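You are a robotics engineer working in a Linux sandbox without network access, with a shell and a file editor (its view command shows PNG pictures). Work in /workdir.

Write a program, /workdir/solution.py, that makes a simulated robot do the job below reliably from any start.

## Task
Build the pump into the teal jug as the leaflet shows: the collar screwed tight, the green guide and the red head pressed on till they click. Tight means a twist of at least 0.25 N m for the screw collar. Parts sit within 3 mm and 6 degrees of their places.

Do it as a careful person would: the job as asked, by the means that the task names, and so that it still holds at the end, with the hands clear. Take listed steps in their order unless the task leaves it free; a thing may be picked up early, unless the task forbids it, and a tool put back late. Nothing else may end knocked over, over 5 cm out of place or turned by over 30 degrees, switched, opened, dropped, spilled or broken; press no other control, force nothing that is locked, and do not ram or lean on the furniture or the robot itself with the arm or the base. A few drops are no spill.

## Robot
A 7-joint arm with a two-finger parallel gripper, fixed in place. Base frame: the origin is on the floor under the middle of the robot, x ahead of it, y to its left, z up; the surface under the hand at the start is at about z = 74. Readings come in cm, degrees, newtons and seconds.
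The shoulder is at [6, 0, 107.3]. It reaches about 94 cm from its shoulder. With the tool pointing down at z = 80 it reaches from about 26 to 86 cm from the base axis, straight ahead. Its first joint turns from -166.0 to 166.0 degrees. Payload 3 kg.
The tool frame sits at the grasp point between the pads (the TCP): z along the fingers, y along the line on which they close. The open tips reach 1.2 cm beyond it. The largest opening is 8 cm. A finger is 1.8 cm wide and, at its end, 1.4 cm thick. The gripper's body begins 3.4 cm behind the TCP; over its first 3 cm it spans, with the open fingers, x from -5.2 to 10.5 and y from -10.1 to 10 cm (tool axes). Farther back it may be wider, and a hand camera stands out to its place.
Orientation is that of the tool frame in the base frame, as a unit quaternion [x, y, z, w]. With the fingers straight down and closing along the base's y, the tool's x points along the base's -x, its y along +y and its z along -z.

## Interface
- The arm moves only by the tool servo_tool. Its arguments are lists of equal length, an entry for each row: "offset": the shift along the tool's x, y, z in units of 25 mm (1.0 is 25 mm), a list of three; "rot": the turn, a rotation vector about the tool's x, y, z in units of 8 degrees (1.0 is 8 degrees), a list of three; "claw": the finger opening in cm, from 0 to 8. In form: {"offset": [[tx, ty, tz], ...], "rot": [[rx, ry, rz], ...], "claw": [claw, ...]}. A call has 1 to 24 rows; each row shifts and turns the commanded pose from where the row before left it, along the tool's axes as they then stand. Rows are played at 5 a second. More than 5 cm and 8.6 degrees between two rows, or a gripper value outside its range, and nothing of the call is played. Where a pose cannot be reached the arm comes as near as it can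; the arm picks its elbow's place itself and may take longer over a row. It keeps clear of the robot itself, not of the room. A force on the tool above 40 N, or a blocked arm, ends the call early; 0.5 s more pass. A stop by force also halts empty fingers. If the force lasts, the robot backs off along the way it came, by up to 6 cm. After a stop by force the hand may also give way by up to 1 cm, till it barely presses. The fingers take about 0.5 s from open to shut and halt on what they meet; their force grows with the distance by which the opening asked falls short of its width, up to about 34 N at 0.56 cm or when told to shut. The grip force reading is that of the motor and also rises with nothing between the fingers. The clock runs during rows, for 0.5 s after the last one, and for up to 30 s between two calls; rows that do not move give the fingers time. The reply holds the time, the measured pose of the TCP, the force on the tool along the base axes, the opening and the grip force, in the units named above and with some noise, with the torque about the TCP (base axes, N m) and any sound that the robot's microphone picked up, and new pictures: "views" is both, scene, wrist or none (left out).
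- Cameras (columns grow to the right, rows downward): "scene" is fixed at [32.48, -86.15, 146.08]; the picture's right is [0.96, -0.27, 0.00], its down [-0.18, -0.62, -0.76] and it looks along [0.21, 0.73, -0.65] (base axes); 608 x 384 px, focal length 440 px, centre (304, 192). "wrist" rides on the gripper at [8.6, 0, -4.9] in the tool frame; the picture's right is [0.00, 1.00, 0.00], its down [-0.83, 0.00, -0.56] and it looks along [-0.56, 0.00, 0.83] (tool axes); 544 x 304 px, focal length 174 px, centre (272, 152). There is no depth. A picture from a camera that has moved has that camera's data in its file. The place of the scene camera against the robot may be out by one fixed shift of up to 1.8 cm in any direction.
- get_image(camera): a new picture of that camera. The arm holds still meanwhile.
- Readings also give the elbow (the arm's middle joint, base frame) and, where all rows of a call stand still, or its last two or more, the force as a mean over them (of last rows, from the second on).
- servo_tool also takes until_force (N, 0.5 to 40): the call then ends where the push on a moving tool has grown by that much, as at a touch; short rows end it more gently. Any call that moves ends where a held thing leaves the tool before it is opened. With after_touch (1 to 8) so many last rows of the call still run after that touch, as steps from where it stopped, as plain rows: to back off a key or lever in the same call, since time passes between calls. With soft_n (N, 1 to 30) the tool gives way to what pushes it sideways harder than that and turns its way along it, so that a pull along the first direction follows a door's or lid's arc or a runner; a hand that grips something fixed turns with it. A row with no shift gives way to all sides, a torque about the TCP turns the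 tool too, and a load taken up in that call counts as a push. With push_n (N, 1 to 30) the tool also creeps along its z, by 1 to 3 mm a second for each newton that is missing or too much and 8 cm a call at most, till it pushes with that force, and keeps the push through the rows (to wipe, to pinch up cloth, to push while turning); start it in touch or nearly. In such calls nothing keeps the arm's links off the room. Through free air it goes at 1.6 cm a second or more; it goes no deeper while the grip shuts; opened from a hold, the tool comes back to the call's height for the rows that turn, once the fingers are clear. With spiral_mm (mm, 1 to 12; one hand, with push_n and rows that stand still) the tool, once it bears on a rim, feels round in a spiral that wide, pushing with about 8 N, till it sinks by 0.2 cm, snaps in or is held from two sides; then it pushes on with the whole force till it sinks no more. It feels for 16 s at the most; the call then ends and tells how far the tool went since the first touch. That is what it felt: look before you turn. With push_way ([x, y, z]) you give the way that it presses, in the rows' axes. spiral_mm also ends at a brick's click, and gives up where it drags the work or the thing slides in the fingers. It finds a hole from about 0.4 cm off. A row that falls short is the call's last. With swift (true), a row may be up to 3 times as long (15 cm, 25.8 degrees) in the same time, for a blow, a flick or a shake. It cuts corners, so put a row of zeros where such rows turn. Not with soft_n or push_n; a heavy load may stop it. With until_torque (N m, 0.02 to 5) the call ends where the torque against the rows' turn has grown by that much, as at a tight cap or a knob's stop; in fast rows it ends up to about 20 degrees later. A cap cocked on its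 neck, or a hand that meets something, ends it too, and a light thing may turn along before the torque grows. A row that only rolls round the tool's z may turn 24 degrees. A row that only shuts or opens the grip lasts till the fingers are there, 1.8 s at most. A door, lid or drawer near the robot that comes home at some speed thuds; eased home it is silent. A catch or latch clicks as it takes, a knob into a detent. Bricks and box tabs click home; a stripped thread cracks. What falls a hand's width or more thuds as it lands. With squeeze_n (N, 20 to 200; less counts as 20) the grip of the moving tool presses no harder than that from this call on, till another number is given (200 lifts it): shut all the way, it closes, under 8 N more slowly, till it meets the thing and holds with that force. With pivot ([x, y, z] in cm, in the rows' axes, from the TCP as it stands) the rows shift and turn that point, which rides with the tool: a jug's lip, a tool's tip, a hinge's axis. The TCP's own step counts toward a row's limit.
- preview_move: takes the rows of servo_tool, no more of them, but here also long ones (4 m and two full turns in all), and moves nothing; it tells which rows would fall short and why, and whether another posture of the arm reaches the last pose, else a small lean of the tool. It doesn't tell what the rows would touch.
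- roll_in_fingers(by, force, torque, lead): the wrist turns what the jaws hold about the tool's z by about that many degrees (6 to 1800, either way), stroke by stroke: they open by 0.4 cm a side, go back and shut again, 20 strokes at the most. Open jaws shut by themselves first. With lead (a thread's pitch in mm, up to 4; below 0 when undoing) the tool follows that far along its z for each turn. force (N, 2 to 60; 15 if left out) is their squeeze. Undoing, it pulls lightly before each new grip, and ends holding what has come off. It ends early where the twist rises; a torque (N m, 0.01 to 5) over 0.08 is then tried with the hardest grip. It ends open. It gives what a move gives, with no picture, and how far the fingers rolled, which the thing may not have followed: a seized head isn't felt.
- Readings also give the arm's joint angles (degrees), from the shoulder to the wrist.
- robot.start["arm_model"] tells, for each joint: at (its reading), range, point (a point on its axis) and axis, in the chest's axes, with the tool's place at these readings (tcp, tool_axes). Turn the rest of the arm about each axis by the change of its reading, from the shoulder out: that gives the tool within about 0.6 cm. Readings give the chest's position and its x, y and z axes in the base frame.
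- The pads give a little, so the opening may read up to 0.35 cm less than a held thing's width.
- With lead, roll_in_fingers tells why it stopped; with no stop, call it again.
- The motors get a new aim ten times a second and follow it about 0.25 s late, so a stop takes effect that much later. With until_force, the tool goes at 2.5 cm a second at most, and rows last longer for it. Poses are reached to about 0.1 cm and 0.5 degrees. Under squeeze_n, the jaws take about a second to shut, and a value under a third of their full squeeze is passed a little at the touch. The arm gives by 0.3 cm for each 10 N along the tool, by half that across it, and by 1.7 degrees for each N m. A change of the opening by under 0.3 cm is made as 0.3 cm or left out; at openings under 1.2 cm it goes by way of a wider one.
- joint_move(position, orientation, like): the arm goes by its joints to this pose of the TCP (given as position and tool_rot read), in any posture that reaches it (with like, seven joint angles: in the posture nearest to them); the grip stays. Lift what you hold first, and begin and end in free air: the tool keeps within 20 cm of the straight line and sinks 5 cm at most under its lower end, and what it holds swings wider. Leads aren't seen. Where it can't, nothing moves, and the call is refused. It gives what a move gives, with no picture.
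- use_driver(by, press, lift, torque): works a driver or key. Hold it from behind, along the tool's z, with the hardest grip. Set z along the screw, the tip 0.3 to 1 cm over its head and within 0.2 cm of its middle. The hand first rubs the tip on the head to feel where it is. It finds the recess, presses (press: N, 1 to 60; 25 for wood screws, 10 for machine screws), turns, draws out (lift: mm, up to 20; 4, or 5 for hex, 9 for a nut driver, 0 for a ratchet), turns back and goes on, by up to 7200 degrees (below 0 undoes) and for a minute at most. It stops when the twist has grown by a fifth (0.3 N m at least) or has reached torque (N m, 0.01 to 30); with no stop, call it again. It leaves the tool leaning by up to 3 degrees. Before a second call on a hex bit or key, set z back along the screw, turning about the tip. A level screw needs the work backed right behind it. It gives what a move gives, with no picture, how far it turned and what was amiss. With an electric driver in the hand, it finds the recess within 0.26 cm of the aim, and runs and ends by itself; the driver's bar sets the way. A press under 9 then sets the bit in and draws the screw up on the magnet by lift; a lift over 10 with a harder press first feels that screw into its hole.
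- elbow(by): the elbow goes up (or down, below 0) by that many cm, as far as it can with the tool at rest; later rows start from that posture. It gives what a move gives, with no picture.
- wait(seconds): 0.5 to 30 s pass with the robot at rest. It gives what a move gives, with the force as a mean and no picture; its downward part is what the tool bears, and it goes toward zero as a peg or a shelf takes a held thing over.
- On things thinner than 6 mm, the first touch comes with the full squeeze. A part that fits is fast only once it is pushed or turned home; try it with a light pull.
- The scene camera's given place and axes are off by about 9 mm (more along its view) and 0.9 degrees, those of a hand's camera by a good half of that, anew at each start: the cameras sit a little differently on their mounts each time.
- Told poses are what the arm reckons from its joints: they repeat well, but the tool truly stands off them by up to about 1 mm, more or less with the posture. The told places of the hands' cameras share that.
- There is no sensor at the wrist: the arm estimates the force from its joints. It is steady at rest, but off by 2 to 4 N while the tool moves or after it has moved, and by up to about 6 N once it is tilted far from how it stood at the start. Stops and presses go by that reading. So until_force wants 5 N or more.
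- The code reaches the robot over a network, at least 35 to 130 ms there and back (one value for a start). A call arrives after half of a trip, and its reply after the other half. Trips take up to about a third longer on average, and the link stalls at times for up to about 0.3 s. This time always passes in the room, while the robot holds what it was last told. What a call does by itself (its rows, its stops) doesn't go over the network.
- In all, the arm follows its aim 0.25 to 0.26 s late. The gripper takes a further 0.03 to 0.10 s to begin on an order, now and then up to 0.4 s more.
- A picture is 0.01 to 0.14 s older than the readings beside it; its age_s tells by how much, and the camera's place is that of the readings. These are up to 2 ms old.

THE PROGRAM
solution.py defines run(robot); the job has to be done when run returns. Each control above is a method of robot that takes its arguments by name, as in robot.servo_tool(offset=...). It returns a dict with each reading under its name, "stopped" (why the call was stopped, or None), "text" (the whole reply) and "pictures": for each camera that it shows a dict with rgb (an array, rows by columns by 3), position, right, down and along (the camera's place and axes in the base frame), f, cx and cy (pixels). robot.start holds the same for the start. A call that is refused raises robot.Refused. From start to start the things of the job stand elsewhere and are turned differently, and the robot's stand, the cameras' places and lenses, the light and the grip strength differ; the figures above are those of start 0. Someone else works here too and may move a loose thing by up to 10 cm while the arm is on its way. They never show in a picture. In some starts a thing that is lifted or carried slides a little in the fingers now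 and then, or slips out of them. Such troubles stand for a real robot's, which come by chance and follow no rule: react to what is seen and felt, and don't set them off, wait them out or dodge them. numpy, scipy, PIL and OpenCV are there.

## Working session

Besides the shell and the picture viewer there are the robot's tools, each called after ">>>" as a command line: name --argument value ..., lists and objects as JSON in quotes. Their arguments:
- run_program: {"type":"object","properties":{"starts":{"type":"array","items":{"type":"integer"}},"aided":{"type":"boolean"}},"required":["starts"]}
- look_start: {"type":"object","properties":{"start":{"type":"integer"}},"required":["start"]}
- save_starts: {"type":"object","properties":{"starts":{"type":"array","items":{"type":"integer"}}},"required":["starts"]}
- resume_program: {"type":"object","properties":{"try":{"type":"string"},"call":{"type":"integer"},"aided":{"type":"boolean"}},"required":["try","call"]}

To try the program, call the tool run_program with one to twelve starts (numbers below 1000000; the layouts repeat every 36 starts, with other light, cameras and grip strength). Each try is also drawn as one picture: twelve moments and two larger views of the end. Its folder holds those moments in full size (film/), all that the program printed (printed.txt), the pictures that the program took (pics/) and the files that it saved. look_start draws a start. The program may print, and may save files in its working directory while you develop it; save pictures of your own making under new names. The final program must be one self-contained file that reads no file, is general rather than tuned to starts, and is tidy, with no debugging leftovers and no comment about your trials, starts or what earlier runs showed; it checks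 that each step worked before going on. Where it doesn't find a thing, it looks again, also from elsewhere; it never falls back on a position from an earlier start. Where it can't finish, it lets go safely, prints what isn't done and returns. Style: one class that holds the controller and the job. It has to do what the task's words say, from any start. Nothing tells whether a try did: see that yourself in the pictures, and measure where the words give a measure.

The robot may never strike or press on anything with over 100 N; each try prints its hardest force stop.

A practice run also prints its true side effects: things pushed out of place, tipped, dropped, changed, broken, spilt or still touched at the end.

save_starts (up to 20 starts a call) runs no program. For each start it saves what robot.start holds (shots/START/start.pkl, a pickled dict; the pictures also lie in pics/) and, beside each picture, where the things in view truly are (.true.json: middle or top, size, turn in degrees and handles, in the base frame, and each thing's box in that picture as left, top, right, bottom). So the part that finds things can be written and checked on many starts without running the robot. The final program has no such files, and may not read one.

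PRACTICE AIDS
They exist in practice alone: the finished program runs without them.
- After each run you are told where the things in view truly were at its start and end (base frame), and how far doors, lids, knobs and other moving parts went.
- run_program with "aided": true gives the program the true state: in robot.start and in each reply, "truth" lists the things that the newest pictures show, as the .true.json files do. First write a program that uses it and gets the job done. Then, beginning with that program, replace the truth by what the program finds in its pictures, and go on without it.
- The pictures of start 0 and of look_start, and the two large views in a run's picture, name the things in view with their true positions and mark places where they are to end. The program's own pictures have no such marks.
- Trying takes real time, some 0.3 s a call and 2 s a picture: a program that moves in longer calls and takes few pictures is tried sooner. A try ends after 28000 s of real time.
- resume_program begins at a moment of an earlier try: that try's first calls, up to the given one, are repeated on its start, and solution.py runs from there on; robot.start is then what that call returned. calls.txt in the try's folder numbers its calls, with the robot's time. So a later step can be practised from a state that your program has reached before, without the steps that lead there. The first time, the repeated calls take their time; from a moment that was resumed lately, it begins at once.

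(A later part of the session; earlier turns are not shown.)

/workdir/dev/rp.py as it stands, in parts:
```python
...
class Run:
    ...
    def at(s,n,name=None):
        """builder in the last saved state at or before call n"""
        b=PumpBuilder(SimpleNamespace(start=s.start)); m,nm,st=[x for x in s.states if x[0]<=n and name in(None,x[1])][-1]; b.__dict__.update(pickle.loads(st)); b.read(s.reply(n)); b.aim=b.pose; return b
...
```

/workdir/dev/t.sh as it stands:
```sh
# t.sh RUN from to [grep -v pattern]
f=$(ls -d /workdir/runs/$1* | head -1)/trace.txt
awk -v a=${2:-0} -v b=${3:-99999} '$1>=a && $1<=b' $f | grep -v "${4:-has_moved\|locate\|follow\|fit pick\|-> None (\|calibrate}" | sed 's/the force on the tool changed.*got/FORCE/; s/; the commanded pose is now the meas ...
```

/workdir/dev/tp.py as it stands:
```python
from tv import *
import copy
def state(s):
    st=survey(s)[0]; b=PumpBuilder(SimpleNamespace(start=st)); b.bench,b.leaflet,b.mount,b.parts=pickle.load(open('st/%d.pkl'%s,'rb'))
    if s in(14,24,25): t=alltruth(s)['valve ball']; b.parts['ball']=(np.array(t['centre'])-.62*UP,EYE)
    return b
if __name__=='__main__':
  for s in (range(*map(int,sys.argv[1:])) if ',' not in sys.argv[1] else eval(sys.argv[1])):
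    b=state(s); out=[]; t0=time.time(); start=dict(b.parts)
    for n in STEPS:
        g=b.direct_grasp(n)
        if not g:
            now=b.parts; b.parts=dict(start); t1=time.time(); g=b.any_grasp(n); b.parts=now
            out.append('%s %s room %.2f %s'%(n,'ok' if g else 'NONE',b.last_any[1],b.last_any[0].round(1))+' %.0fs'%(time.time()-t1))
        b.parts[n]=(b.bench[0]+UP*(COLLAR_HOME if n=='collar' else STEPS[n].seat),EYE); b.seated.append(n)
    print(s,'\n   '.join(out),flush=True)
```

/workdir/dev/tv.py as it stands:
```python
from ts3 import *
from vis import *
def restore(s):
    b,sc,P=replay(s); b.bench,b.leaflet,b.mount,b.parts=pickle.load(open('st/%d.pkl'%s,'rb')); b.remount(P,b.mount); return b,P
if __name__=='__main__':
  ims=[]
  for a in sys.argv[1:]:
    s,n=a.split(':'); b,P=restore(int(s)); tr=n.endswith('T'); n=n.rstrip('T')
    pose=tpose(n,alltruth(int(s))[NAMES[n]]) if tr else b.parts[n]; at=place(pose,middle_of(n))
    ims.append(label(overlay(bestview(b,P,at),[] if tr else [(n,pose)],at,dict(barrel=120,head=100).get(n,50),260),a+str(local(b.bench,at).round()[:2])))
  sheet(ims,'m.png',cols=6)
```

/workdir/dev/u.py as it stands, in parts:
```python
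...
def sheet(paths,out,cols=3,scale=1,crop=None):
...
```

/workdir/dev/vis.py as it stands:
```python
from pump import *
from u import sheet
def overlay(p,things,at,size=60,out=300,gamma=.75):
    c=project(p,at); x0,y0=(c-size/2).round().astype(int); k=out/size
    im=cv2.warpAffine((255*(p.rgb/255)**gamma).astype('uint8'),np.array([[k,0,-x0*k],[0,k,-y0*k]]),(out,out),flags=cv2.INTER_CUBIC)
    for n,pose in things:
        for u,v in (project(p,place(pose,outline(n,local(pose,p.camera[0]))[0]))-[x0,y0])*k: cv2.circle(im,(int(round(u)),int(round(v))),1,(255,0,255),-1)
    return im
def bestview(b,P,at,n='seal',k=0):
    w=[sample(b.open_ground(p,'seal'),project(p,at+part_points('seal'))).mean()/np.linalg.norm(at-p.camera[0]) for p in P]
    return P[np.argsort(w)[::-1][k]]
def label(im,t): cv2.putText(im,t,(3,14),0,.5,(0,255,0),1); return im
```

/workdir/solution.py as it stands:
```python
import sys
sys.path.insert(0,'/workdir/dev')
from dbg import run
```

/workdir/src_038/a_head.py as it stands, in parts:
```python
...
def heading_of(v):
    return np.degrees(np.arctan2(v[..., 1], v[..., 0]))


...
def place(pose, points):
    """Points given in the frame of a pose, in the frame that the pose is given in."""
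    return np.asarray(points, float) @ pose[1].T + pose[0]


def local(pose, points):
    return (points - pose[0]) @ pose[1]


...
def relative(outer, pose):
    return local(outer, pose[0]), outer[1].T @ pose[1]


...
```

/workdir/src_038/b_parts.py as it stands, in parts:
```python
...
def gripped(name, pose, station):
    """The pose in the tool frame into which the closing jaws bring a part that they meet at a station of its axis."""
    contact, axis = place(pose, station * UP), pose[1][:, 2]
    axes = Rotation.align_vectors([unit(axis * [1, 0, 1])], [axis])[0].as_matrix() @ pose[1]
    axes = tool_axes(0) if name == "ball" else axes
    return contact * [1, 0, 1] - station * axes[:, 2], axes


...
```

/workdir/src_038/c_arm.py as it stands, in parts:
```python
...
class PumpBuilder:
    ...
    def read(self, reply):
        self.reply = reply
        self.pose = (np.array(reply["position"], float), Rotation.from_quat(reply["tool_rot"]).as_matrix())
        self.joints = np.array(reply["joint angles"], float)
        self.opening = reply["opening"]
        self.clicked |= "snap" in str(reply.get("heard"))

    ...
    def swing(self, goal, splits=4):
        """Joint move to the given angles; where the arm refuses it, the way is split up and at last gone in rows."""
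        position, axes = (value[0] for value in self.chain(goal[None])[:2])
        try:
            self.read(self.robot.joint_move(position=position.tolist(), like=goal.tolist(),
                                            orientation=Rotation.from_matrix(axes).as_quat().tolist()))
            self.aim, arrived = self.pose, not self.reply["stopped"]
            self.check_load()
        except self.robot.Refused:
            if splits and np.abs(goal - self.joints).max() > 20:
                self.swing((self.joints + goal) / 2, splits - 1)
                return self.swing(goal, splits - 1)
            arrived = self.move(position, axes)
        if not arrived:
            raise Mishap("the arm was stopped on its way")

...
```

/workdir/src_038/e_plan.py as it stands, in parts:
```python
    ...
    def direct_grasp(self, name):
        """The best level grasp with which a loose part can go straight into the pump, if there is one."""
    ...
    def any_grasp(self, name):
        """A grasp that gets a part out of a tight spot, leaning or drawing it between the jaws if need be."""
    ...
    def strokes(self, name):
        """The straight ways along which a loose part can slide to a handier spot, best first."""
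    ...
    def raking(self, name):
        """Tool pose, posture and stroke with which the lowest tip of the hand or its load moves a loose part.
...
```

```bash
cd /workdir; printf "def run(robot):\n    print([l for l in robot.start['text'].split('\\\\n') if 'stop' in l or 'position' in l or 'force' in l])\n" > solution.py; cat solution.py; cd dev; sh t.sh 039_start116 0 160 | cut -c1-150 | grep -v "find .* \(1[0-9]\|2[0-9]\) " | head -70; sh t.sh 039_start116 300 460 | grep -v "orbit\|twist" | cut -c1-150 | head -40
```

```text
def run(robot):
    print([l for l in robot.start['text'].split('\n') if 'stop' in l or 'position' in l or 'force' in l])
 37 find seal 9 True (([ -5.46, -14.76, 0.75]), 'err [-0.04 -0.01 0.07] tilt 0.0/0')
 37 find piston 9 True (([-6.8 , 16.78, 3.5 ]), 'err [-0.06 -0.03 0.02] tilt 0.0/0')
 37 find guide 9 True (([ -6.53, -38.55, 0.85]), 'err [-0.02 -0.04 0.07] tilt 0.0/0')
 37 find ring 9 True (([ 10.22, -12.67, 0.6 ]), '')
 37 find head 9 True (([ -2.47, -22.73, 1.19]), 'err [-0.03 -0.1 0.01] tilt 0.0/0 yaw -0.3')
 37 find collar 9 True (([12.35, -4.2 , 0.99]), 'err [ 0.03 -0.03 0.01] tilt 0.0/0')
 37 find barrel 9 True (([-15.46, 3.32, 1.2 ]), 'err [ 0.09 -0.07 -0.08] tilt 83.7/84')
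 37 find spring 9 True (([35.36, 41.93, 0.92]), 'err [18.72 39.71 -1.06] tilt 89.9/0')
 37 find ball 9 True (([-14.77, 20.43, 0.65]), 'err [-0.07 -0.01 0.07] tilt 0.0/0')
 37 direct_grasp seal -> room 1.92 op 5.0 st 1.4 h 70 tilt 0 j [ 36. 49. -0. 94. -0. 38. -34.]
 37 direct_grasp barrel -> room 1.08 op 3.8 st 8.6 h -9 tilt 5 j [ 55. 36. -3. 119. -6. 22. 67.]
 37 direct_grasp ball -> room 1.33 op 2.6 st 0.7 h 80 tilt 0 j [ 68. 42. -0. 107. -0. 30. -12.]
 61 find spring 8 True (([-5.96, 27.22, 2. ]), 'err [0.03 0.01 0.05] tilt 0.0/0')
 67 find spring 2 True (([-5.99, 27.28, 2. ]), 'err [-0.03 0.04 0.05] tilt 0.0/0')
 67 any_grasp spring -> room 0.58 op 2.7 st 3.3 h 4 tilt 30 j [ 85. 55. -14. 85. -31. 37. 99.]
 74 fit measure_grip spring 1 share 0.45 d [0.31 0.03 0.01] [ 0.01 -0.01 0.01] err [0.27 0.11 0.06] tilt 0.3/0
 75 pick spring -> (True, 1.81)
 82 let_go -> [-39.6 2.67 -0.01]
 82 shift spring -> True
 82 direct_grasp piston -> room 3.23 op 2.3 st 5.2 h 90 tilt 0 j [ 63. 46. -0. 92. -0. 42. -27.]
 82 any_grasp collar -> room 0.06 op 6.4 st 1.7 h -125 tilt 19 j [ 42. 83. 4. 33. 8. 47. -196.]
 90 find collar 2 True (([12.42, -4.2 , 1. ]), 'err [0.07 0.01 0.05] tilt 0.0/0')
 90 any_grasp collar -> room 0.31 op 5.8 st 1.7 h -122 tilt 26 j [ 37. 84. 15. 33. 7. 46. -203.]
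 98 fit measure_grip collar 1 share 0.17 d [0.04 0.05 0.01] [ 0.02 -0.01 0.42] err [-0.03 0.02 0.06] tilt 13.5/0
 99 pick collar -> (True, 4.7)
 104 | stopped in row 7: FORCE z 3.08 F [-0.3 2.1 -0.2]
 108 let_go -> [ -7.72 -24.98 0.46]
 108 shift collar -> True
 108 direct_grasp guide -> room 4.89 op 4.5 st 1.3 h 50 tilt 0 j [ 18. 60. -0. 71. -0. 49. -32.]
 108 direct_grasp ring -> room 0.57 op 3.4 st 0.8 h 90 tilt 25 j [ 33. 77. 8. 45. 18. 45. -68.]
 108 direct_grasp head -> room 5.75 op 4.9 st 2.1 h 60 tilt 0 j [ 30. 55. -0. 79. -0. 45. -30.]
 114 find seal 2 True (([ -5.45, -14.77, 0.75]), 'err [-0.03 -0.03 0.1 ] tilt 0.0/0')
 114 direct_grasp seal -> room 1.90 op 5.0 st 1.4 h 70 tilt 0 j [ 36. 49. -0. 94. -0. 38. -34.]
 121 fit measure_grip seal 1 share 0.61 d [ 0.03 0.05 -0. ] [-0.1 0.01 0.01] err [-0.07 -0.09 -0.01] tilt 0.2/1
 122 pick seal -> (True, 3.61)
 127 fit measure_grip seal 1 share 0.83 d [ 0.01 0.01 -0. ] [-0.08 0.13 -0. ] err [-0.02 -0.08 0.06] tilt 0.2/1
 135 let_go -> [-0.02 0.06 12.9 ]
 140 push 30 -> [ 0.14 0.06 14.89]
 147 fit inspect seal 2 share 0.77 d [0.05 0.03 0. ] [ 0. 0.53 -0.01] err [-0.02 -0.01 0. ] tilt 0.5/0
 147 inspect seal -> 0.00
 153 find barrel 2 True (([-15.5 , 3.37, 1.32]), 'err [ 0.02 -0.07 0.07] tilt 83.8/84')
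 153 direct_grasp barrel -> room 1.52 op 3.8 st 7.4 h -190 tilt 0 j [ 52. 36. -0. 119. -0. 25. -119.]
 304 fit inspect piston 2 share 0.82 d [-0. -0.02 -0.03] [ 0.39 -0.59 -0. ] err [ 0. -0.03 -0.01] tilt 0.7/1
 304 inspect piston -> -0.03
 310 find collar 2 True (([-23.42, -11.86, 1. ]), 'err [ 0.05 -0.02 0.04] tilt 0.0/0')
 310 direct_grasp collar -> room 2.28 op 6.0 st 1.4 h 70 tilt 35 j [ 45. 39. -4. 111. -15. 63. -18.]
 317 fit measure_grip collar 1 share 0.65 d [ 0.03 0.04 -0.01] [-0.02 0.04 0.01] err [-0.02 0.03 0.03] tilt 0.1/0
 318 pick collar -> (True, 4.68)
 325 let_go -> [ -7.76 -24.86 0.01]
 331 find collar 2 True (([-23.18, -12.11, 0.99]), 'err [-0.01 -0.02 0.04] tilt 0.0/0')
 331 direct_grasp collar -> room 2.28 op 6.0 st 1.4 h 70 tilt 35 j [ 45. 39. -4. 110. -15. 63. -18.]
 338 fit measure_grip collar 1 share 0.70 d [ 0.02 0.04 -0.01] [-0.03 0.04 0.06] err [0.02 0.03 0.03] tilt 0.3/0
 339 pick collar -> (True, 4.66)
 344 fit measure_grip collar 1 share 0.75 d [ 0.04 0.01 -0.02] [ 0.01 -0.24 0. ] err [-0.05 -0.01 0.01] tilt 0.4/0
 350 let_go -> [-0. -0.02 13.15]
 350 stroke_range -> ((255.0), 140.0, ([ 11.36, 44.58, 36.6 , 107.7 , -19.6 , 6.58, -203. ]))
 359 stroke 140.00 -> 13.03 0.00
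 367 stroke 140.00 -> 12.93 0.00
 375 stroke 140.00 -> 12.73 0.00
 383 stroke 140.00 -> 12.68 0.00
 401 stroke 140.00 -> 12.51 0.02
 419 stroke 140.00 -> 12.38 0.05
 437 stroke 140.00 -> 12.35 0.34
 443 | stopped in row 4: the torque grew by the amount asked z 14.08 F [-3.2 -3.2 -0.1]
 448 stroke 140.00 -> 12.35 1.12
 455 measure_jug -> err [ 0.04 -0.05 0.05] tilt 0.0/0 yaw -0.1
```

>>> resume_program --try "038_start112" --call 246

```text
start 112: the program ran to its end; ended at 402 s after 0 calls; force stops 1, the hardest at 94 N; side effects: none; picture: runs/040_start112/film.png
truly, at the start (base frame, cm): neck seal middle [53.7, 27.2, 74.7], turned 96.0 degrees; pump barrel middle [61.7, 45.6, 75.3], turned -179.0 degrees; pump spring middle [78.9, 39.4, 76.0], turned 155.0 degrees; pump piston middle [85.3, 12.0, 77.5], turned 22.0 degrees; dose ring middle [85.3, 4.7, 74.6], turned -8.0 degrees; screw collar middle [65.5, 20.5, 75.0], turned -134.0 degrees; stem guide middle [64.7, -4.9, 74.8], turned -3.0 degrees; pump head middle [70.1, -16.2, 75.2], turned -122.0 degrees; teal quart jug middle [71.8, 5.0, 81.0], turned -90.0 degrees
truly, at the end (base frame, cm): neck seal middle [72.0, 5.1, 86.9], turned 86.0 degrees; pump barrel middle [72.0, 5.1, 82.8], turned -174.0 degrees; pump piston middle [72.1, 5.1, 90.1], turned 13.0 degrees; dose ring middle [51.8, 11.2, 74.6], turned -92.0 degrees; screw collar middle [65.5, 20.5, 75.0], turned -134.0 degrees; stem guide middle [64.7, -4.9, 74.8], turned -3.0 degrees; pump head middle [70.1, -16.2, 75.2], turned -122.0 degrees; teal quart jug middle [71.9, 5.1, 81.0], turned -91.0 degrees; pump leaflet middle [101.9, -1.0, 87.3], turned -96.0 degrees
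['position: [72.46, 5.45, 100.93]', 'wrist_force: [-2.0, 0.5, -0.5]', 'grip_force: 16.2', 'chest position: [-0.0, 0.0, 107.3]', 'stops so far: 1, the hardest at 94 N']
```

```bash
cd /workdir; printf "def run(robot):\n    print(robot.start['text'][:900])\n" > solution.py; grep -h "passed its limit" runs/03[2-79]_*/trace.txt | wc -l; for f in runs/03[2-79]_*/trace.txt; do grep -H -A2 "passed its limit" $f | sed 's/the force on the tool passed its limit at//; s/(the readings are from after the stop)//; s/.trace.txt//; s/runs.//' | cut -c1-150 | head -6; done | grep -v "^--" | grep -v "fit \|find " | head -70
```

```text
24
033_start10:  68    | stopped in row 4:  40 N ; the commanded pose is now the measured one z 14.95 F [-2.   0.6  5. ]
033_start10-  69 push 30 -> [ 0.04 -0.01 14.92] (0.0s)
033_start10-  70 press_home seal -> None (0.0s)
033_start10: 510    | heard: snap | stopped in row 4:  40 N ; the commanded pose is now the measured one z 22.19 F [0.4 2.9 3.6]
033_start10- 511 push 30 -> [ 0.08 -0.01 22.16] (0.0s)
033_start13:  68    | stopped in row 4:  40 N ; the commanded pose is now the measured one z 14.94 F [-0.7 -0.9  0.6]
033_start13-  69 push 30 -> [ 0.03  0.08 14.88] (0.0s)
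033_start13-  70 press_home seal -> None (0.0s)
033_start4:  69    | stopped in row 2:  40 N ; the commanded pose is now the measured one z 14.95 F [ 0.1 -1.4  2.5]
033_start4-  69 push 30 -> [ 0.06  0.01 14.95] (0.0s)
033_start4-  70 press_home seal -> None (0.0s)
033_start8:  90    | stopped in row 2:  40 N ; the commanded pose is now the measured one z 14.95 F [-0.7  0.6  1.6]
033_start8-  90 push 30 -> [ 0.05  0.04 14.94] (0.0s)
033_start8-  91 press_home seal -> None (0.0s)
034_start16: 997    | stopped in row 9:  40 N ; the commanded pose is now the measured one z 3.61 F [ 0.  -1.  -0.2]
034_start16-1009 direct_grasp guide -> op 4.5 st 1.3 h -170 tilt 45 j [117.  54. -50. 121. -49.   7. -55.] (0.2s)
034_start26: 130    | stopped in row 3:  40 N ; the commanded pose is now the measured one z 14.94 F [-1.9 -1.   0.7]
034_start26- 131 push 30 -> [ 0.02 -0.06 14.94] (0.0s)
034_start26- 132 press_home seal -> None (0.0s)
034_start3: 756    | heard: snap | stopped in row 4:  40 N ; the commanded pose is now the measured one z 22.15 F [ 0.1 -0.1  1.2]
034_start3- 757 push 30 -> [ 0.08 -0.05 22.13] (0.0s)
034_start3- 758 press_home head -> None (0.0s)
035_start14: 282    | stopped in row 4:  47 N ; the commanded pose is now the measured one z 7.02 F [ 7.2 12.2 -1.7]
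035_start14: 284    | stopped in row 3:  52 N ; the commanded pose is now the measured one z 7.11 F [10.3 20.6 -0.5]
035_start14- 285 pick piston -> (True, 0.97) (2.8s)
035_start14: 286    | stopped in row 2:  49 N ; the commanded pose is now the measured one z 7.15 F [ 5.3  7.2 -1.3]
035_start14: 288    | stopped in row 2:  40 N ; the commanded pose is now the measured one z 7.55 F [-0.4  2.5  2.6]
035_start18:  82    | stopped in row 5:  40 N ; the commanded pose is now the measured one z 15.03 F [ 1.3 -1.8 -0.2]
035_start18-  83 push 30 -> [ 0.03  0.03 14.97] (0.0s)
035_start18-  84 press_home seal -> None (0.0s)
035_start23:  68    | stopped in row 4:  40 N ; the commanded pose is now the measured one z 14.89 F [-0.3  0.7 -0.5]
035_start23-  69 push 30 -> [ 0.04 -0.11 14.93] (0.0s)
035_start23-  70 press_home seal -> None (0.0s)
035_start24: 532    | heard: snap | stopped in row 5:  40 N ; the commanded pose is now the measured one z 22.11 F [-0.6  0.8  2.4]
035_start24- 533 push 30 -> [ 0.1   0.09 22.15] (0.0s)
035_start24- 534 press_home head -> None (0.0s)
035_start6:  92    | stopped in row 2:  40 N ; the commanded pose is now the measured one z 14.91 F [0.  1.2 1.9]
035_start6-  92 push 30 -> [ 0.08 -0.01 14.94] (0.0s)
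035_start6-  93 press_home seal -> None (0.0s)
036_start27:  90    | stopped in row 4:  40 N ; the commanded pose is now the measured one z 14.96 F [ 0.2 -1.4  3. ]
036_start27-  91 push 30 -> [ 0.07  0.06 14.93] (0.0s)
036_start27-  92 press_home seal -> None (0.0s)
036_start29:  68    | stopped in row 6:  40 N ; the commanded pose is now the measured one z 14.96 F [ 1.4 -1.9  0.2]
036_start29-  69 push 30 -> [ 0.04  0.03 14.95] (0.0s)
036_start29-  70 press_home seal -> None (0.0s)
036_start34: 273    | stopped in row 23:  40 N ; the commanded pose is now the measured one z 15.27 F [-6.7 -1.4 -1.4]
036_start34- 277 let_go -> [ 0.09  0.06 13.31] (0.0s)
036_start34- 277 insert collar -> None (0.6s)
036_start35:  66    | stopped in row 5:  40 N ; the commanded pose is now the measured one z 14.95 F [-1.8 -1.3  1.6]
036_start35-  67 push 30 -> [ 0.05  0.07 14.96] (0.0s)
036_start35-  68 press_home seal -> None (0.0s)
037_start39:  93    | stopped in row 4:  40 N ; the commanded pose is now the measured one z 15.01 F [-1.2 -0.9  1.1]
037_start39-  94 push 30 -> [ 0.08  0.03 14.94] (0.0s)
037_start39-  95 press_home seal -> None (0.0s)
037_start58: 143    | stopped in row 5:  40 N ; the commanded pose is now the measured one z 14.99 F [ 1.2 -0.4  1.4]
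037_start58- 144 push 30 -> [ 0.04  0.   14.94] (0.0s)
037_start58- 145 press_home seal -> None (0.0s)
037_start58: 932    | heard: snap | stopped in row 5:  40 N ; the commanded pose is now the measured one z 22.19 F [1.7 0.9 0.1]
037_start58- 933 push 30 -> [ 0.12  0.27 22.14] (0.0s)
037_start62: 113    | stopped in row 4:  40 N ; the commanded pose is now the measured one z 14.92 F [ 1.  -0.8  0.6]
037_start62- 114 push 30 -> [ 0.11  0.08 14.92] (0.0s)
037_start62- 115 press_home seal -> None (0.0s)
```

>>> resume_program --try "038_start112" --call 89

```text
start 112: the program ran to its end; ended at 163 s after 0 calls; force stops 1, the hardest at 94 N; side effects: pp bush is still touched; picture: runs/041_start112/film.png
truly, at the start (base frame, cm): neck seal middle [53.7, 27.2, 74.7], turned 96.0 degrees; pump barrel middle [61.7, 45.6, 75.3], turned -179.0 degrees; pump spring middle [78.9, 39.4, 76.0], turned 155.0 degrees; pump piston middle [85.3, 12.0, 77.5], turned 22.0 degrees; dose ring middle [85.3, 4.7, 74.6], turned -8.0 degrees; screw collar middle [65.5, 20.5, 75.0], turned -134.0 degrees; stem guide middle [64.7, -4.9, 74.8], turned -3.0 degrees; pump head middle [70.1, -16.2, 75.2], turned -122.0 degrees; teal quart jug middle [71.8, 5.0, 81.0], turned -90.0 degrees
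truly, at the end (base frame, cm): neck seal middle [72.0, 5.1, 87.0], turned 86.0 degrees; pump barrel middle [61.7, 45.6, 75.3], turned -179.0 degrees; valve ball middle [65.7, 26.9, 74.6], turned -84.0 degrees; pump spring middle [78.9, 39.4, 76.0], turned 155.0 degrees; pump piston middle [85.3, 12.0, 77.5], turned 22.0 degrees; dose ring middle [51.8, 11.2, 74.6], turned -92.0 degrees; screw collar middle [65.5, 20.5, 75.0], turned -134.0 degrees; stem guide middle [64.7, -4.9, 74.8], turned -3.0 degrees; pump head middle [70.1, -16.2, 75.2], turned -122.0 degrees; teal quart jug middle [71.9, 5.1, 81.0], turned -91.0 degrees; pump leaflet middle [101.9, -1.0, 87.3], turned -96.0 degrees
t: 162.9
position: [71.99, 4.82, 89.01]
tool_rot: [-0.386, 0.923, -0.001, 0.002]
wrist_force: [-0.6, -0.6, -0.9]
mean force: [-10.22, -2.17, 21.86]
moment: [0.23, -0.06, -0.09]
opening: 2.0
grip_force: 0.2
joint angles: [4.3, 31.6, -0.1, 101.5, 0.0, 46.6, -41.2]
elbow: [29.5, 1.71, 129.9]
joints allow a turn about the tool's z of: [190.0, -200.0]
chest position: [0.01, 0.0, 107.3]
chest axes: [[1.0, 0.0, -0.0001], [0.0, 1.0, 0.0], [0.0001, 0.0, 1.0]]
stops so far: 1, the hardest at 94 N
stopped in row 8: the force on the tool passed its limit at 94 N (the readings are from after the stop); the commanded pose is now the measured one
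```

```bash
cd /workdir; cat > solution.py <<'E'
import numpy as np
def run(robot):
    r=robot.start; print(r['position'],r['opening'])
    robot.get_image(camera='wrist')
    z=r['position'][2]
    d=z-90.4
    r=robot.servo_tool(offset=[[0,0,d/2.5/8]]*8,rot=[[0,0,0]]*8,claw=[1.9]*8,views='wrist')
    for i in range(24):
        r=robot.servo_tool(offset=[[0,0,0.1/2.5]],rot=[[0,0,0]],claw=[1.9],views='wrist' if i%6==5 else 'none')
        print('cmd %.2f'%(90.4-0.1*(i+1)),r['position'],r['wrist_force'],r['moment'],r['stopped'] or '')
        if r['stopped']: break
    robot.servo_tool(offset=[[0,0,-0.5]]*4,rot=[[0,0,0]]*4,claw=[1.9]*4,views='wrist')
E
```

```text
(no output)
```

>>> resume_program --try "038_start112" --call 87

```text
start 112: the program ran to its end; ended at 181 s after 27 calls; force stops 0; side effects: none; picture: runs/042_start112/film.png
truly, at the start (base frame, cm): neck seal middle [53.7, 27.2, 74.7], turned 96.0 degrees; pump barrel middle [61.7, 45.6, 75.3], turned -179.0 degrees; pump spring middle [78.9, 39.4, 76.0], turned 155.0 degrees; pump piston middle [85.3, 12.0, 77.5], turned 22.0 degrees; dose ring middle [85.3, 4.7, 74.6], turned -8.0 degrees; screw collar middle [65.5, 20.5, 75.0], turned -134.0 degrees; stem guide middle [64.7, -4.9, 74.8], turned -3.0 degrees; pump head middle [70.1, -16.2, 75.2], turned -122.0 degrees; teal quart jug middle [71.8, 5.0, 81.0], turned -90.0 degrees
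truly, at the end (base frame, cm): neck seal middle [71.9, 5.0, 87.0], turned 86.0 degrees; pump barrel middle [61.7, 45.6, 75.3], turned -179.0 degrees; valve ball middle [65.7, 26.9, 74.6], turned -84.0 degrees; pump spring middle [78.9, 39.4, 76.0], turned 155.0 degrees; pump piston middle [85.3, 12.0, 77.5], turned 22.0 degrees; dose ring middle [51.8, 11.2, 74.6], turned -92.0 degrees; screw collar middle [65.5, 20.5, 75.0], turned -134.0 degrees; stem guide middle [64.7, -4.9, 74.8], turned -3.0 degrees; pump head middle [70.1, -16.2, 75.2], turned -122.0 degrees; teal quart jug middle [71.8, 5.0, 81.0], turned -90.0 degrees; pump leaflet middle [101.9, -1.0, 87.3], turned -96.0 degrees
[71.82, 4.99, 91.64] 2.08
cmd 90.30 [71.83, 4.98, 90.34] [-0.7, 0.0, 1.0] [0.17, -0.11, -0.12] 
cmd 90.20 [71.84, 4.99, 90.23] [-0.9, 0.1, 0.5] [0.15, -0.11, -0.07] 
cmd 90.10 [71.83, 4.99, 90.13] [-1.4, -0.2, 0.6] [0.13, -0.09, -0.07] 
cmd 90.00 [71.84, 4.99, 90.04] [-1.5, 0.0, 0.7] [0.09, -0.1, -0.06] 
cmd 89.90 [71.82, 4.98, 89.9] [-2.5, -0.1, 0.8] [0.15, -0.2, -0.04] 
cmd 89.80 [71.81, 4.99, 89.8] [-2.3, -0.4, 1.1] [0.16, -0.19, -0.03] 
cmd 89.70 [71.83, 4.99, 89.75] [-3.3, -0.7, 3.5] [0.16, -0.23, -0.06] 
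cmd 89.60 [71.83, 4.99, 89.74] [-3.6, -0.7, 5.3] [0.16, -0.22, -0.07] 
cmd 89.50 [71.83, 4.99, 89.73] [-4.5, -0.9, 6.8] [0.17, -0.21, -0.05] 
cmd 89.40 [71.83, 4.97, 89.61] [-3.2, -1.0, 5.7] [0.15, -0.17, -0.08] 
cmd 89.30 [71.83, 4.97, 89.61] [-4.1, -1.0, 6.5] [0.16, -0.16, -0.07] 
cmd 89.20 [71.83, 4.97, 89.56] [-4.7, -1.0, 8.0] [0.15, -0.15, -0.07] 
cmd 89.10 [71.83, 4.96, 89.45] [-4.3, -1.2, 8.1] [0.11, -0.13, -0.05] 
cmd 89.00 [71.84, 4.97, 89.35] [-4.5, -0.7, 8.3] [0.08, -0.15, 0.01] 
cmd 88.90 [71.85, 4.96, 89.24] [-4.5, -0.2, 7.3] [0.04, -0.1, -0.01] 
cmd 88.80 [71.85, 4.94, 89.14] [-4.8, -0.1, 7.8] [0.03, -0.17, -0.01] 
cmd 88.70 [71.83, 4.96, 89.08] [-4.3, 0.4, 8.0] [-0.03, -0.09, -0.05] 
cmd 88.60 [71.82, 4.95, 88.95] [-4.1, 0.5, 8.4] [-0.01, -0.04, -0.05] 
cmd 88.50 [71.82, 4.95, 88.94] [-4.7, 0.4, 9.9] [0.0, -0.03, -0.05] 
cmd 88.40 [71.82, 4.95, 88.94] [-5.6, 0.4, 11.7] [0.0, -0.02, -0.05] 
cmd 88.30 [71.82, 4.95, 88.94] [-6.3, 0.2, 13.5] [0.0, -0.01, -0.05] 
cmd 88.20 [71.82, 4.95, 88.94] [-7.2, 0.2, 15.4] [0.0, 0.01, -0.06] 
cmd 88.10 [71.82, 4.95, 88.94] [-8.1, 0.2, 17.2] [0.0, 0.03, -0.05] 
cmd 88.00 [71.82, 4.95, 88.94] [-8.8, 0.0, 19.2] [0.01, 0.05, -0.05]
```

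```bash
cd /workdir; awk '$1>36 && $1<190 {print $1,$2,$4}' runs/038_start116/calls.txt | tr '\n' ';' | sed 's/servo_tool/s/g; s/get_image/I/g; s/joint_move/J/g'; ls runs/038_start116/pics | grep png | tr '\n' ' ' | sed 's/_wrist.png//g'; cat runs/038_start116/pics/004_wrist.json; echo; grep -h -A1 "push 30" runs/036_*/trace.txt | grep -v "^--" | paste - - | sed 's/(0.0s)//g; s/  */ /g' | awk '{print $(NF-2),$0}' | sort | cut -c1-90 | awk 'NR%2'
```

```text
37 47.1 I;38 77.4 J;39 78.3 s;40 78.4 I;41 80.7 J;42 82.4 s;43 82.5 I;44 84.2 J;45 85.2 s;46 85.2 I;47 89.2 J;48 90.2 s;49 90.2 I;50 92.7 J;51 93.6 s;52 93.7 I;53 95.3 J;54 96.3 s;55 96.3 I;56 98.7 J;57 100.4 s;58 100.5 I;59 104.4 J;60 105.4 s;61 105.5 I;62 108.3 J;63 110.1 s;64 110.1 I;65 113.0 J;66 114.0 s;67 114.0 I;68 120.5 s;69 121.7 J;70 122.7 s;71 122.8 I;72 125.5 s;73 127.3 s;74 127.3 I;75 129.7 s;76 130.8 s;77 133.1 J;78 134.0 s;79 136.2 s;80 136.9 s;81 138.5 s;82 140.7 s;83 151.3 s;84 154.3 J;85 155.4 s;86 156.4 s;87 156.4 I;88 158.7 J;89 159.7 s;90 159.8 I;91 165.5 s;92 167.3 J;93 168.4 s;94 169.4 s;95 169.5 I;96 172.3 s;97 174.3 s;98 177.0 s;99 179.4 s;100 180.7 s;101 181.8 J;102 182.8 s;103 182.8 I;104 185.1 J;105 186.1 s;106 186.2 I;107 188.4 J;108 189.3 s;109 189.4 I;110 191.4 J;111 192.4 s;112 192.5 I;113 198.7 s;114 201.9 J;115 202.8 s;116 203.8 s;117 203.8 I;118 207.0 J;119 207.9 s;120 208.0 I;121 211.2 s;122 213.8 J;123 214.8 s;124 215.8 s;125 215.8 I;126 218.7 s;127 220.5 s;128 220.5 I;129 223.0 s;130 226.0 s;131 228.6 J;132 229.8 s;133 231.7 s;134 232.5 s;135 234.0 s;136 236.2 s;137 238.6 s;138 240.6 J;139 241.6 s;140 241.6 I;141 244.5 J;142 245.5 s;143 245.6 I;144 247.5 s;145 249.9 J;146 250.8 s;147 251.8 s;148 251.8 I;149 254.6 s;150 256.8 s;151 256.8 I;152 259.3 s;153 261.1 s;154 262.3 J;155 264.7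 s;156 265.6 s;157 265.7 I;158 267.1 s;159 268.0 s;160 269.0 s;161 270.9 s;162 271.9 s;163 272.7 s;164 274.2 s;165 276.4 s;166 277.2 J;167 279.3 s;168 282.0 s;169 283.2 s;170 284.1 s;171 285.3 s;172 286.6 J;173 287.6 s;174 287.7 I;175 290.7 J;176 291.8 s;177 291.8 I;178 295.7 J;179 296.6 s;180 296.8 I;181 299.8 J;182 300.8 s;183 300.8 I;184 304.2 s;185 305.7 J;186 306.7 s;187 306.7 I;188 309.6 s;189 311.4 s;000_scene.png 000 001_scene.png 004 008 012 015 019 022 026 029 033 037 040 044 048 052 055 059 062 066 070 073 077 080 085 089 104 108 114 123 126 130 133 139 142 148 151 165 168 174 177 184 202 205 208 212 216 219 226 248 251 254 257 261 265 268 274 283 286 289 294 297 303 315 318 321 325 329 335 351 354 357 360 363 366 371 374 377 380 384 388 391 394 398 401 404 407 412 415 418 421 425 428 432 435 439 442 445 448 {"position": [40.95, 51.48, 108.59], "right": [-0.7054, 0.7088, 0.0006], "down": [0.6258, 0.6225, 0.47], "along": [0.3328, 0.3319, -0.8826], "f": 173.8, "cx": 272.0, "cy": 152.0, "age_s": 0.037}
->  110 push 30 -> [ 0.12 0.05 16.57] 	 111 press_home barrel -> None (0.1s)
->  137 push 30 -> [ 0.27 0.05 16.53] 	 138 press_home barrel -> None (0.1s)
->  138 push 30 -> [ 0.14 0.11 16.58] 	 139 press_home barrel -> None (0.1s)
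->  140 push 30 -> [ 0.16 0.06 16.58] 	 141 press_home barrel -> None (0.1s)
->  229 push 30 -> [ 0.14 0.18 16.58] 	 230 press_home barrel -> None (0.1s)
->  262 push 30 -> [ 0.28 0.24 20.77] 	 263 press_home piston -> None (0.1s)
->  403 push 30 -> [ 0.05 0.08 17.55] 	 404 press_home guide -> None (0.1s)
->  415 push 30 -> [ 0.09 0.04 17.6 ] 	 416 press_home guide -> None (0.1s)
->  420 push 30 -> [ 0.06 0.06 17.6 ] 	 421 press_home guide -> None (0.1s)
->  489 push 30 -> [ 0.11 -0.02 17.66] 	 490 press_home guide -> None (0.1s)
head  472 push 30 -> [ 0.2 0.06 22.06] 	 473 press_home head -> None 
head  482 push 30 -> [ 0.05 0.2 22.08] 	 483 press_home head -> None 
head  493 push 30 -> [ 0.22 0.07 22.05] 	 494 press_home head -> None 
head  545 push 30 -> [ 0.09 0.04 22.11] 	 546 press_home head -> None 
head  604 push 30 -> [-0. 0.08 22.09] 	 605 press_home head -> None 
piston  240 push 30 -> [ 0.34 0.29 20.81] 	 241 press_home piston -> None 
piston  242 push 30 -> [ 0.43 -0.02 20.77] 	 243 press_home piston -> None 
piston  284 push 30 -> [ 0.2 0.24 20.83] 	 285 press_home piston -> None 
seal  117 push 30 -> [ 0.13 0.01 14.94] 	 118 press_home seal -> None 
seal  67 push 30 -> [ 0.05 0.07 14.96] 	 68 press_home seal -> None 
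seal  69 push 30 -> [ 0.03 -0.03 14.88] 	 70 press_home seal -> None 
seal  70 push 30 -> [ 0.03 -0.02 14.91] 	 71 press_home seal -> None 
seal  92 push 30 -> [ 0.07 0.05 14.9 ] 	 93 press_home seal -> None 
```

```bash
cd /workdir/dev; python -c "
from u import *
d='/workdir/runs/038_start116/pics/'
sheet([d+n+'_wrist.png' for n in '104 108 114 123'.split()],'o.png',cols=2,scale=1.15)
for n in '108 114 123'.split(): print(open(d+n+'_wrist.json').read())
"
```

```text
{"position": [70.2, 64.24, 91.06], "right": [0.705, -0.7092, -0.001], "down": [-0.6244, -0.6213, 0.4733], "along": [-0.3364, -0.3331, -0.8809], "f": 173.8, "cx": 272.0, "cy": 152.0, "age_s": 0.029}
{"position": [73.92, 58.11, 86.55], "right": [-0.0519, -0.9672, -0.2489], "down": [-0.9056, -0.0594, 0.42], "along": [-0.421, 0.2472, -0.8727], "f": 173.8, "cx": 272.0, "cy": 152.0, "age_s": 0.042}
{"position": [70.54, 59.99, 95.62], "right": [-0.0522, -0.9986, 0.0042], "down": [-0.9365, 0.0504, 0.3471], "along": [-0.3468, 0.0142, -0.9379], "f": 173.8, "cx": 272.0, "cy": 152.0, "age_s": 0.03}
```

View /workdir/dev/o.png

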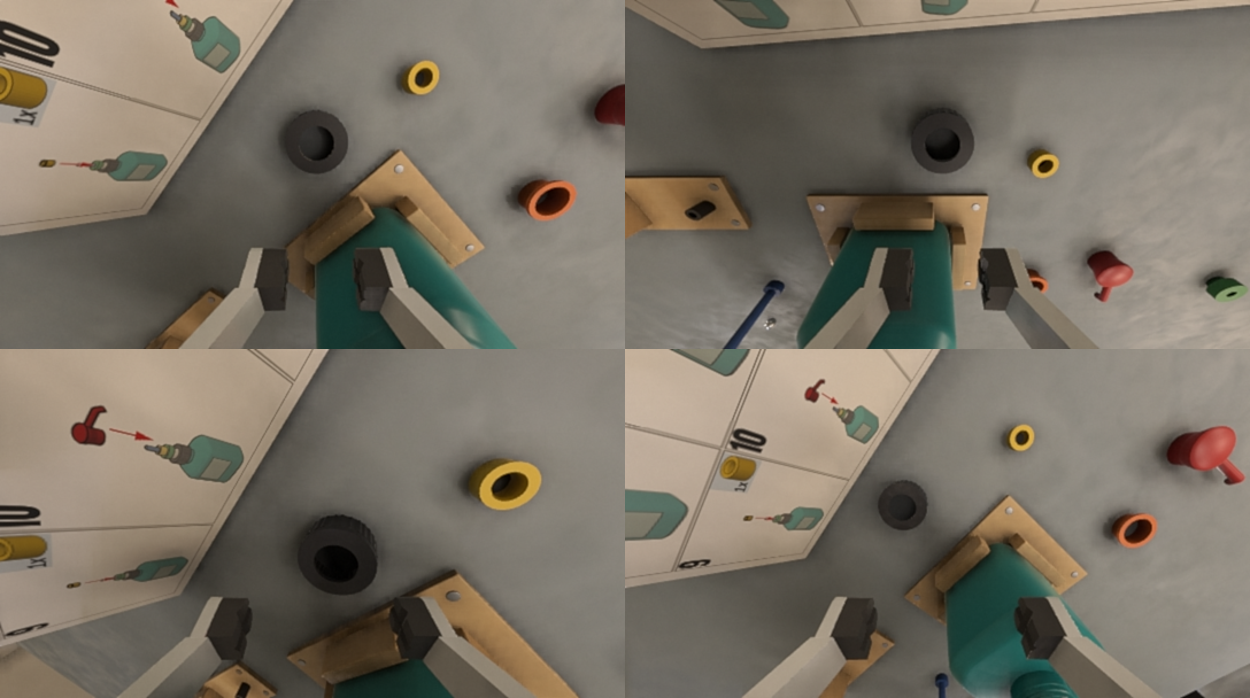

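```bash
cd /workdir/dev; export OMP_NUM_THREADS=1; cat > q24.py <<'E'
from rp import *
r=Run('039_start116')
b=r.at(83,'shift')
print('leaflet',local(b.bench,b.leaflet[0]),heading_of(b.leaflet[1][:,0])-heading_of(b.bench[1][:,0]),'shoulder',local(b.bench,b.shoulder))
for k in range(3):
    b.fumbles=[EYE[2]]*k
    g=b.any_grasp('collar')
    if g: print('room %.2f'%g.room,'pad',local(g.pose,place(b.parts['collar'],g.station*UP)),'axes z',g.pose[1][:,2],'y',g.pose[1][:,1],g.opening)
b.fumbles=[]
orig=b.parts['collar']
g=b.direct_grasp('barrel'); grip=gripped('barrel',relative(g.pose,b.parts['barrel']),g.station); print(g.station,grip)
for spot in (orig[0],np.array([64.9,63.9,74])):
    b.parts['collar']=(spot,EYE)
    print(local(b.bench,spot)); print((b.strokes('collar')@b.bench[1])[:,:2].round(1).tolist())
    b.held=None; b.opening=0; p=b.raking('collar'); print('finger',p and p[2]@b.bench[1])
    keep=b.parts.pop('barrel'); b.held,b.grip,b.opening='barrel',grip,2.5; p=b.raking('collar'); print('barrel',p and p[2]@b.bench[1]); b.parts['barrel']=keep
E
time python q24.py
```

```text
leaflet [19.89 -9.37 -0.05] 3.4176671066809874 shoulder [-72.56  -3.95  33.25]
room 0.06 pad [-0.01 -0.03  0.38] axes z [ 0.1   0.32 -0.94] y [ 0.81 -0.58 -0.11] 6.353282261000054
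room 0.39 pad [-0.31  0.28  0.9 ] axes z [ 0.2   0.21 -0.96] y [-0.01 -0.98 -0.22] 6.38614083012027
room 0.40 pad [0.22 0.1  0.9 ] axes z [ 0.1   0.28 -0.96] y [-0.13 -0.95 -0.29] 6.046457595700088
8.6 (array([8.62, 0.  , 0.79]), array([[-0.02,  0.  , -1.  ],
       [ 0.  ,  1.  , -0.  ],
       [ 1.  , -0.  , -0.02]]))
[12.39 -4.21 -0.04]
[[2.1, -2.1], [1.5, -2.6], [2.6, -1.5], [-0.0, -3.0], [0.8, -2.9], [2.6, 1.5], [-0.8, -2.9], [2.1, 2.1], [2.9, -0.8], [-1.5, -2.6], [2.9, 0.8], [3.0, -0.0], [1.5, 2.6], [-3.0, -5.2], [-2.1, -2.1], [1.6, 5.8], [0.0, 15.0], [2.6, 9.7]]
finger None
barrel [ 1.49 -2.6  -0.  ]
[14.29 -0.69 -0.05]
[[0.8, -2.9], [-0.0, -6.0], [-1.6, -5.8]]
finger None
barrel None
real	0m26.928s
user	0m26.442s
sys	0m0.807s
```

```bash
cd /workdir/dev; export OMP_NUM_THREADS=1; cat lay.py | head -30; for f in ../runs/03[2-69]_*/trace.txt; do awk -v f=$(echo $f | cut -d/ -f3) '/any_grasp .* room/{l=$0; n=$1} /pick .*True/||/raking/{ if (l!="" && $1-n<12) print f, l, "=>", $2,$3,$5,$6; l=""} /find /{ if (l!="" && $1-n>8 && $1-n<18 && index(l,$3)) print f,l,"=> FUMBLE?"; l=""}' $f; done | sed 's/ j \[.*s)//; s/  */ /g' | grep -v "barrel ->" | cut -c1-130
```

```text
from tp import *
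ims=[]
for s in map(int,sys.argv[1:]):
    b=state(s); G=place(b.bench,grid(np.arange(28,-22,-.2),np.arange(44,-22,-.2),[.9])); im=np.full((len(G),3),255,np.uint8)
    im[b.fixture_distance(G-.6*UP)<0]=(225,205,170); im[b.fixture_distance(G)<0]=(170,130,70); im[b.fixture_distance(G+5*UP)<0]=(60,130,130)
    r=np.linalg.norm((G-b.shoulder)[:,:2],axis=1); im[np.abs(r-72)<.12]=(200,0,200)
    col=dict(seal=(255,120,0),piston=(0,0,255),guide=(0,180,0),ring=(200,200,0),head=(220,0,0),collar=(0,0,0),barrel=(150,150,150),spring=(0,200,255),ball=(255,0,255))
    for n,c in col.items():
        for z in (-.3,.6): im[part_distance(n,local(b.parts[n],G+z*UP))<0]=c
    im=im.reshape(250,330,3).copy(); cv2.putText(im,'%d h%.0f'%(s,heading_of(b.bench[1][:,0])-heading_of(b.bench[0]-b.shoulder)),(3,240),0,.6,(0,0,0),1); ims.append(np.pad(im,((1,1),(1,1),(0,0))))
sheet(ims,'m.png',cols=5)
039_start112 43 any_grasp ring -> room 0.75 op 3.2 st 0.8 h -151 tilt 5 => pick ring (True, 2.0)
039_start116 67 any_grasp spring -> room 0.58 op 2.7 st 3.3 h 4 tilt 30 => pick spring (True, 1.81)
039_start116 90 any_grasp collar -> room 0.31 op 5.8 st 1.7 h -122 tilt 26 => pick collar (True, 4.7)
```

```bash
cd /workdir/dev; cat tp.py; cat q13.py; grep -h "any_grasp" ../runs/03[2-6]_*/trace.txt | grep -v "None\|barrel" | head -5; grep -c "any_grasp" ../runs/03[2-6]_*/trace.txt | grep -v ":0" | sed 's/..runs.//; s/.trace.txt//' | tr '\n' ' '
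```

```text
from tv import *
import copy
def state(s):
    st=survey(s)[0]; b=PumpBuilder(SimpleNamespace(start=st)); b.bench,b.leaflet,b.mount,b.parts=pickle.load(open('st/%d.pkl'%s,'rb'))
    if s in(14,24,25): t=alltruth(s)['valve ball']; b.parts['ball']=(np.array(t['centre'])-.62*UP,EYE)
    return b
if __name__=='__main__':
  for s in (range(*map(int,sys.argv[1:])) if ',' not in sys.argv[1] else eval(sys.argv[1])):
    b=state(s); out=[]; t0=time.time(); start=dict(b.parts)
    for n in STEPS:
        g=b.direct_grasp(n)
        if not g:
            now=b.parts; b.parts=dict(start); t1=time.time(); g=b.any_grasp(n); b.parts=now
            out.append('%s %s room %.2f %s'%(n,'ok' if g else 'NONE',b.last_any[1],b.last_any[0].round(1))+' %.0fs'%(time.time()-t1))
        b.parts[n]=(b.bench[0]+UP*(COLLAR_HOME if n=='collar' else STEPS[n].seat),EYE); b.seated.append(n)
    print(s,'\n   '.join(out),flush=True)
from tp import *
for s,name in [(12,'ball'),(17,'seal'),(25,'ring'),(25,'ball'),(4,'ring'),(8,'collar'),(10,'guide'),(24,'ball')]:
    b=state(s); g=b.direct_grasp('barrel') or b.any_grasp('barrel'); pose=b.parts.pop('barrel')
    b.held='barrel'; b.grip=gripped('barrel',relative(g.pose,pose),g.station); b.opening=2.5
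    for k in range(5):
        t=time.time(); p=b.raking(name)
        if not p: print(s,name,'none',len(b.strokes(name))); break
        b.parts[name]=resting_pose(name,b.parts[name][1],b.ground(b.spot_of(name)+p[2]))
        t=time.time()-t; h=b.held; b.held=None; g=b.any_grasp(name); b.held=h
        print(s,name,'stroke',(p[2]@b.bench[1]).round(1),'slant %.0f hand %.0f'%(tilt_of(p[0][1]@b.grip[1]),180-tilt_of(p[0][1])),p[1].round(),'%.0fs'%t,'to',local(b.bench,b.spot_of(name)).round(1),'room %.2f'%b.last_any[1],flush=True)
        if g: break
  37 any_grasp ball -> ('op 8.0 st 0.7 h -124 tilt 6 j [  51.   80.   -0.   33.   -0.   72. -184.]', (array([ 0.65,  0.  ,  5.79,  0.08,  0.65,  0.01,  0.75, -2.86,  1.14]), np.float64(0.4629294441204308))) (4.9s)
 133 any_grasp ball -> ('op 8.0 st 0.7 h -124 tilt 4 j [  51.   76.   -0.   42.   -0.   66. -184.]', (array([ 0.65,  0.  ,  3.6 ,  0.17,  0.65, -0.22,  0.73, -2.85,  1.78]), np.float64(0.40070268383415164))) (5.0s)
  37 any_grasp guide -> ('op 6.3 st 1.3 h 28 tilt 9 j [  4.  52.   1.  86.   2.  51. -24.]', (array([ 0.08,  0.  , -6.91,  5.19,  1.3 , -0.51,  0.59,  1.19,  0.73]), np.float64(0.39411067913505404))) (5.1s)
 387 any_grasp guide -> ('op 8.0 st 1.3 h 28 tilt 9 j [  6.  53.  -1.  84.  -2.  52. -20.]', (array([ 0.08,  0.  , -8.68,  0.75,  1.3 , -0.09,  0.57,  1.89,  1.77]), np.float64(0.4254925712014679))) (4.8s)
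 543 any_grasp head -> ('op 4.4 st 2.1 h 75 tilt 7 j [ 27.  73.   2.  48.   4.  54. -50.]', (array([ 0.21,  0.  ,  7.25,  0.02,  2.1 , -0.  ,  0.06,  0.  ,  0.83]), np.float64(0.608727502822876))) (7.0s)
.033_start0:3 .033_start1:2 .033_start10:2 .033_start13:2 .033_start18:5 .033_start2:2 .033_start22:4 .033_start31:2 .033_start4:2 .033_start6:7 .033_start8:3 .034_start16:19 .034_start21:2 .034_start26:1 .034_start28:5 .034_start3:4 .034_start33:5 .034_start5:3 .034_start7:3 .034_start9:3 .035_start11:2 .035_start12:5 .035_start14:7 .035_start17:6 .035_start18:2 .035_start20:2 .035_start23:2 .035_start24:5 .035_start25:10 .035_start4:3 .035_start6:4 .035_start8:73 .036_start11:2 .036_start14:6 .036_start27:2 .036_start29:2 .036_start32:3 .036_start34:2 .036_start35:2 .036_start8:5 
```

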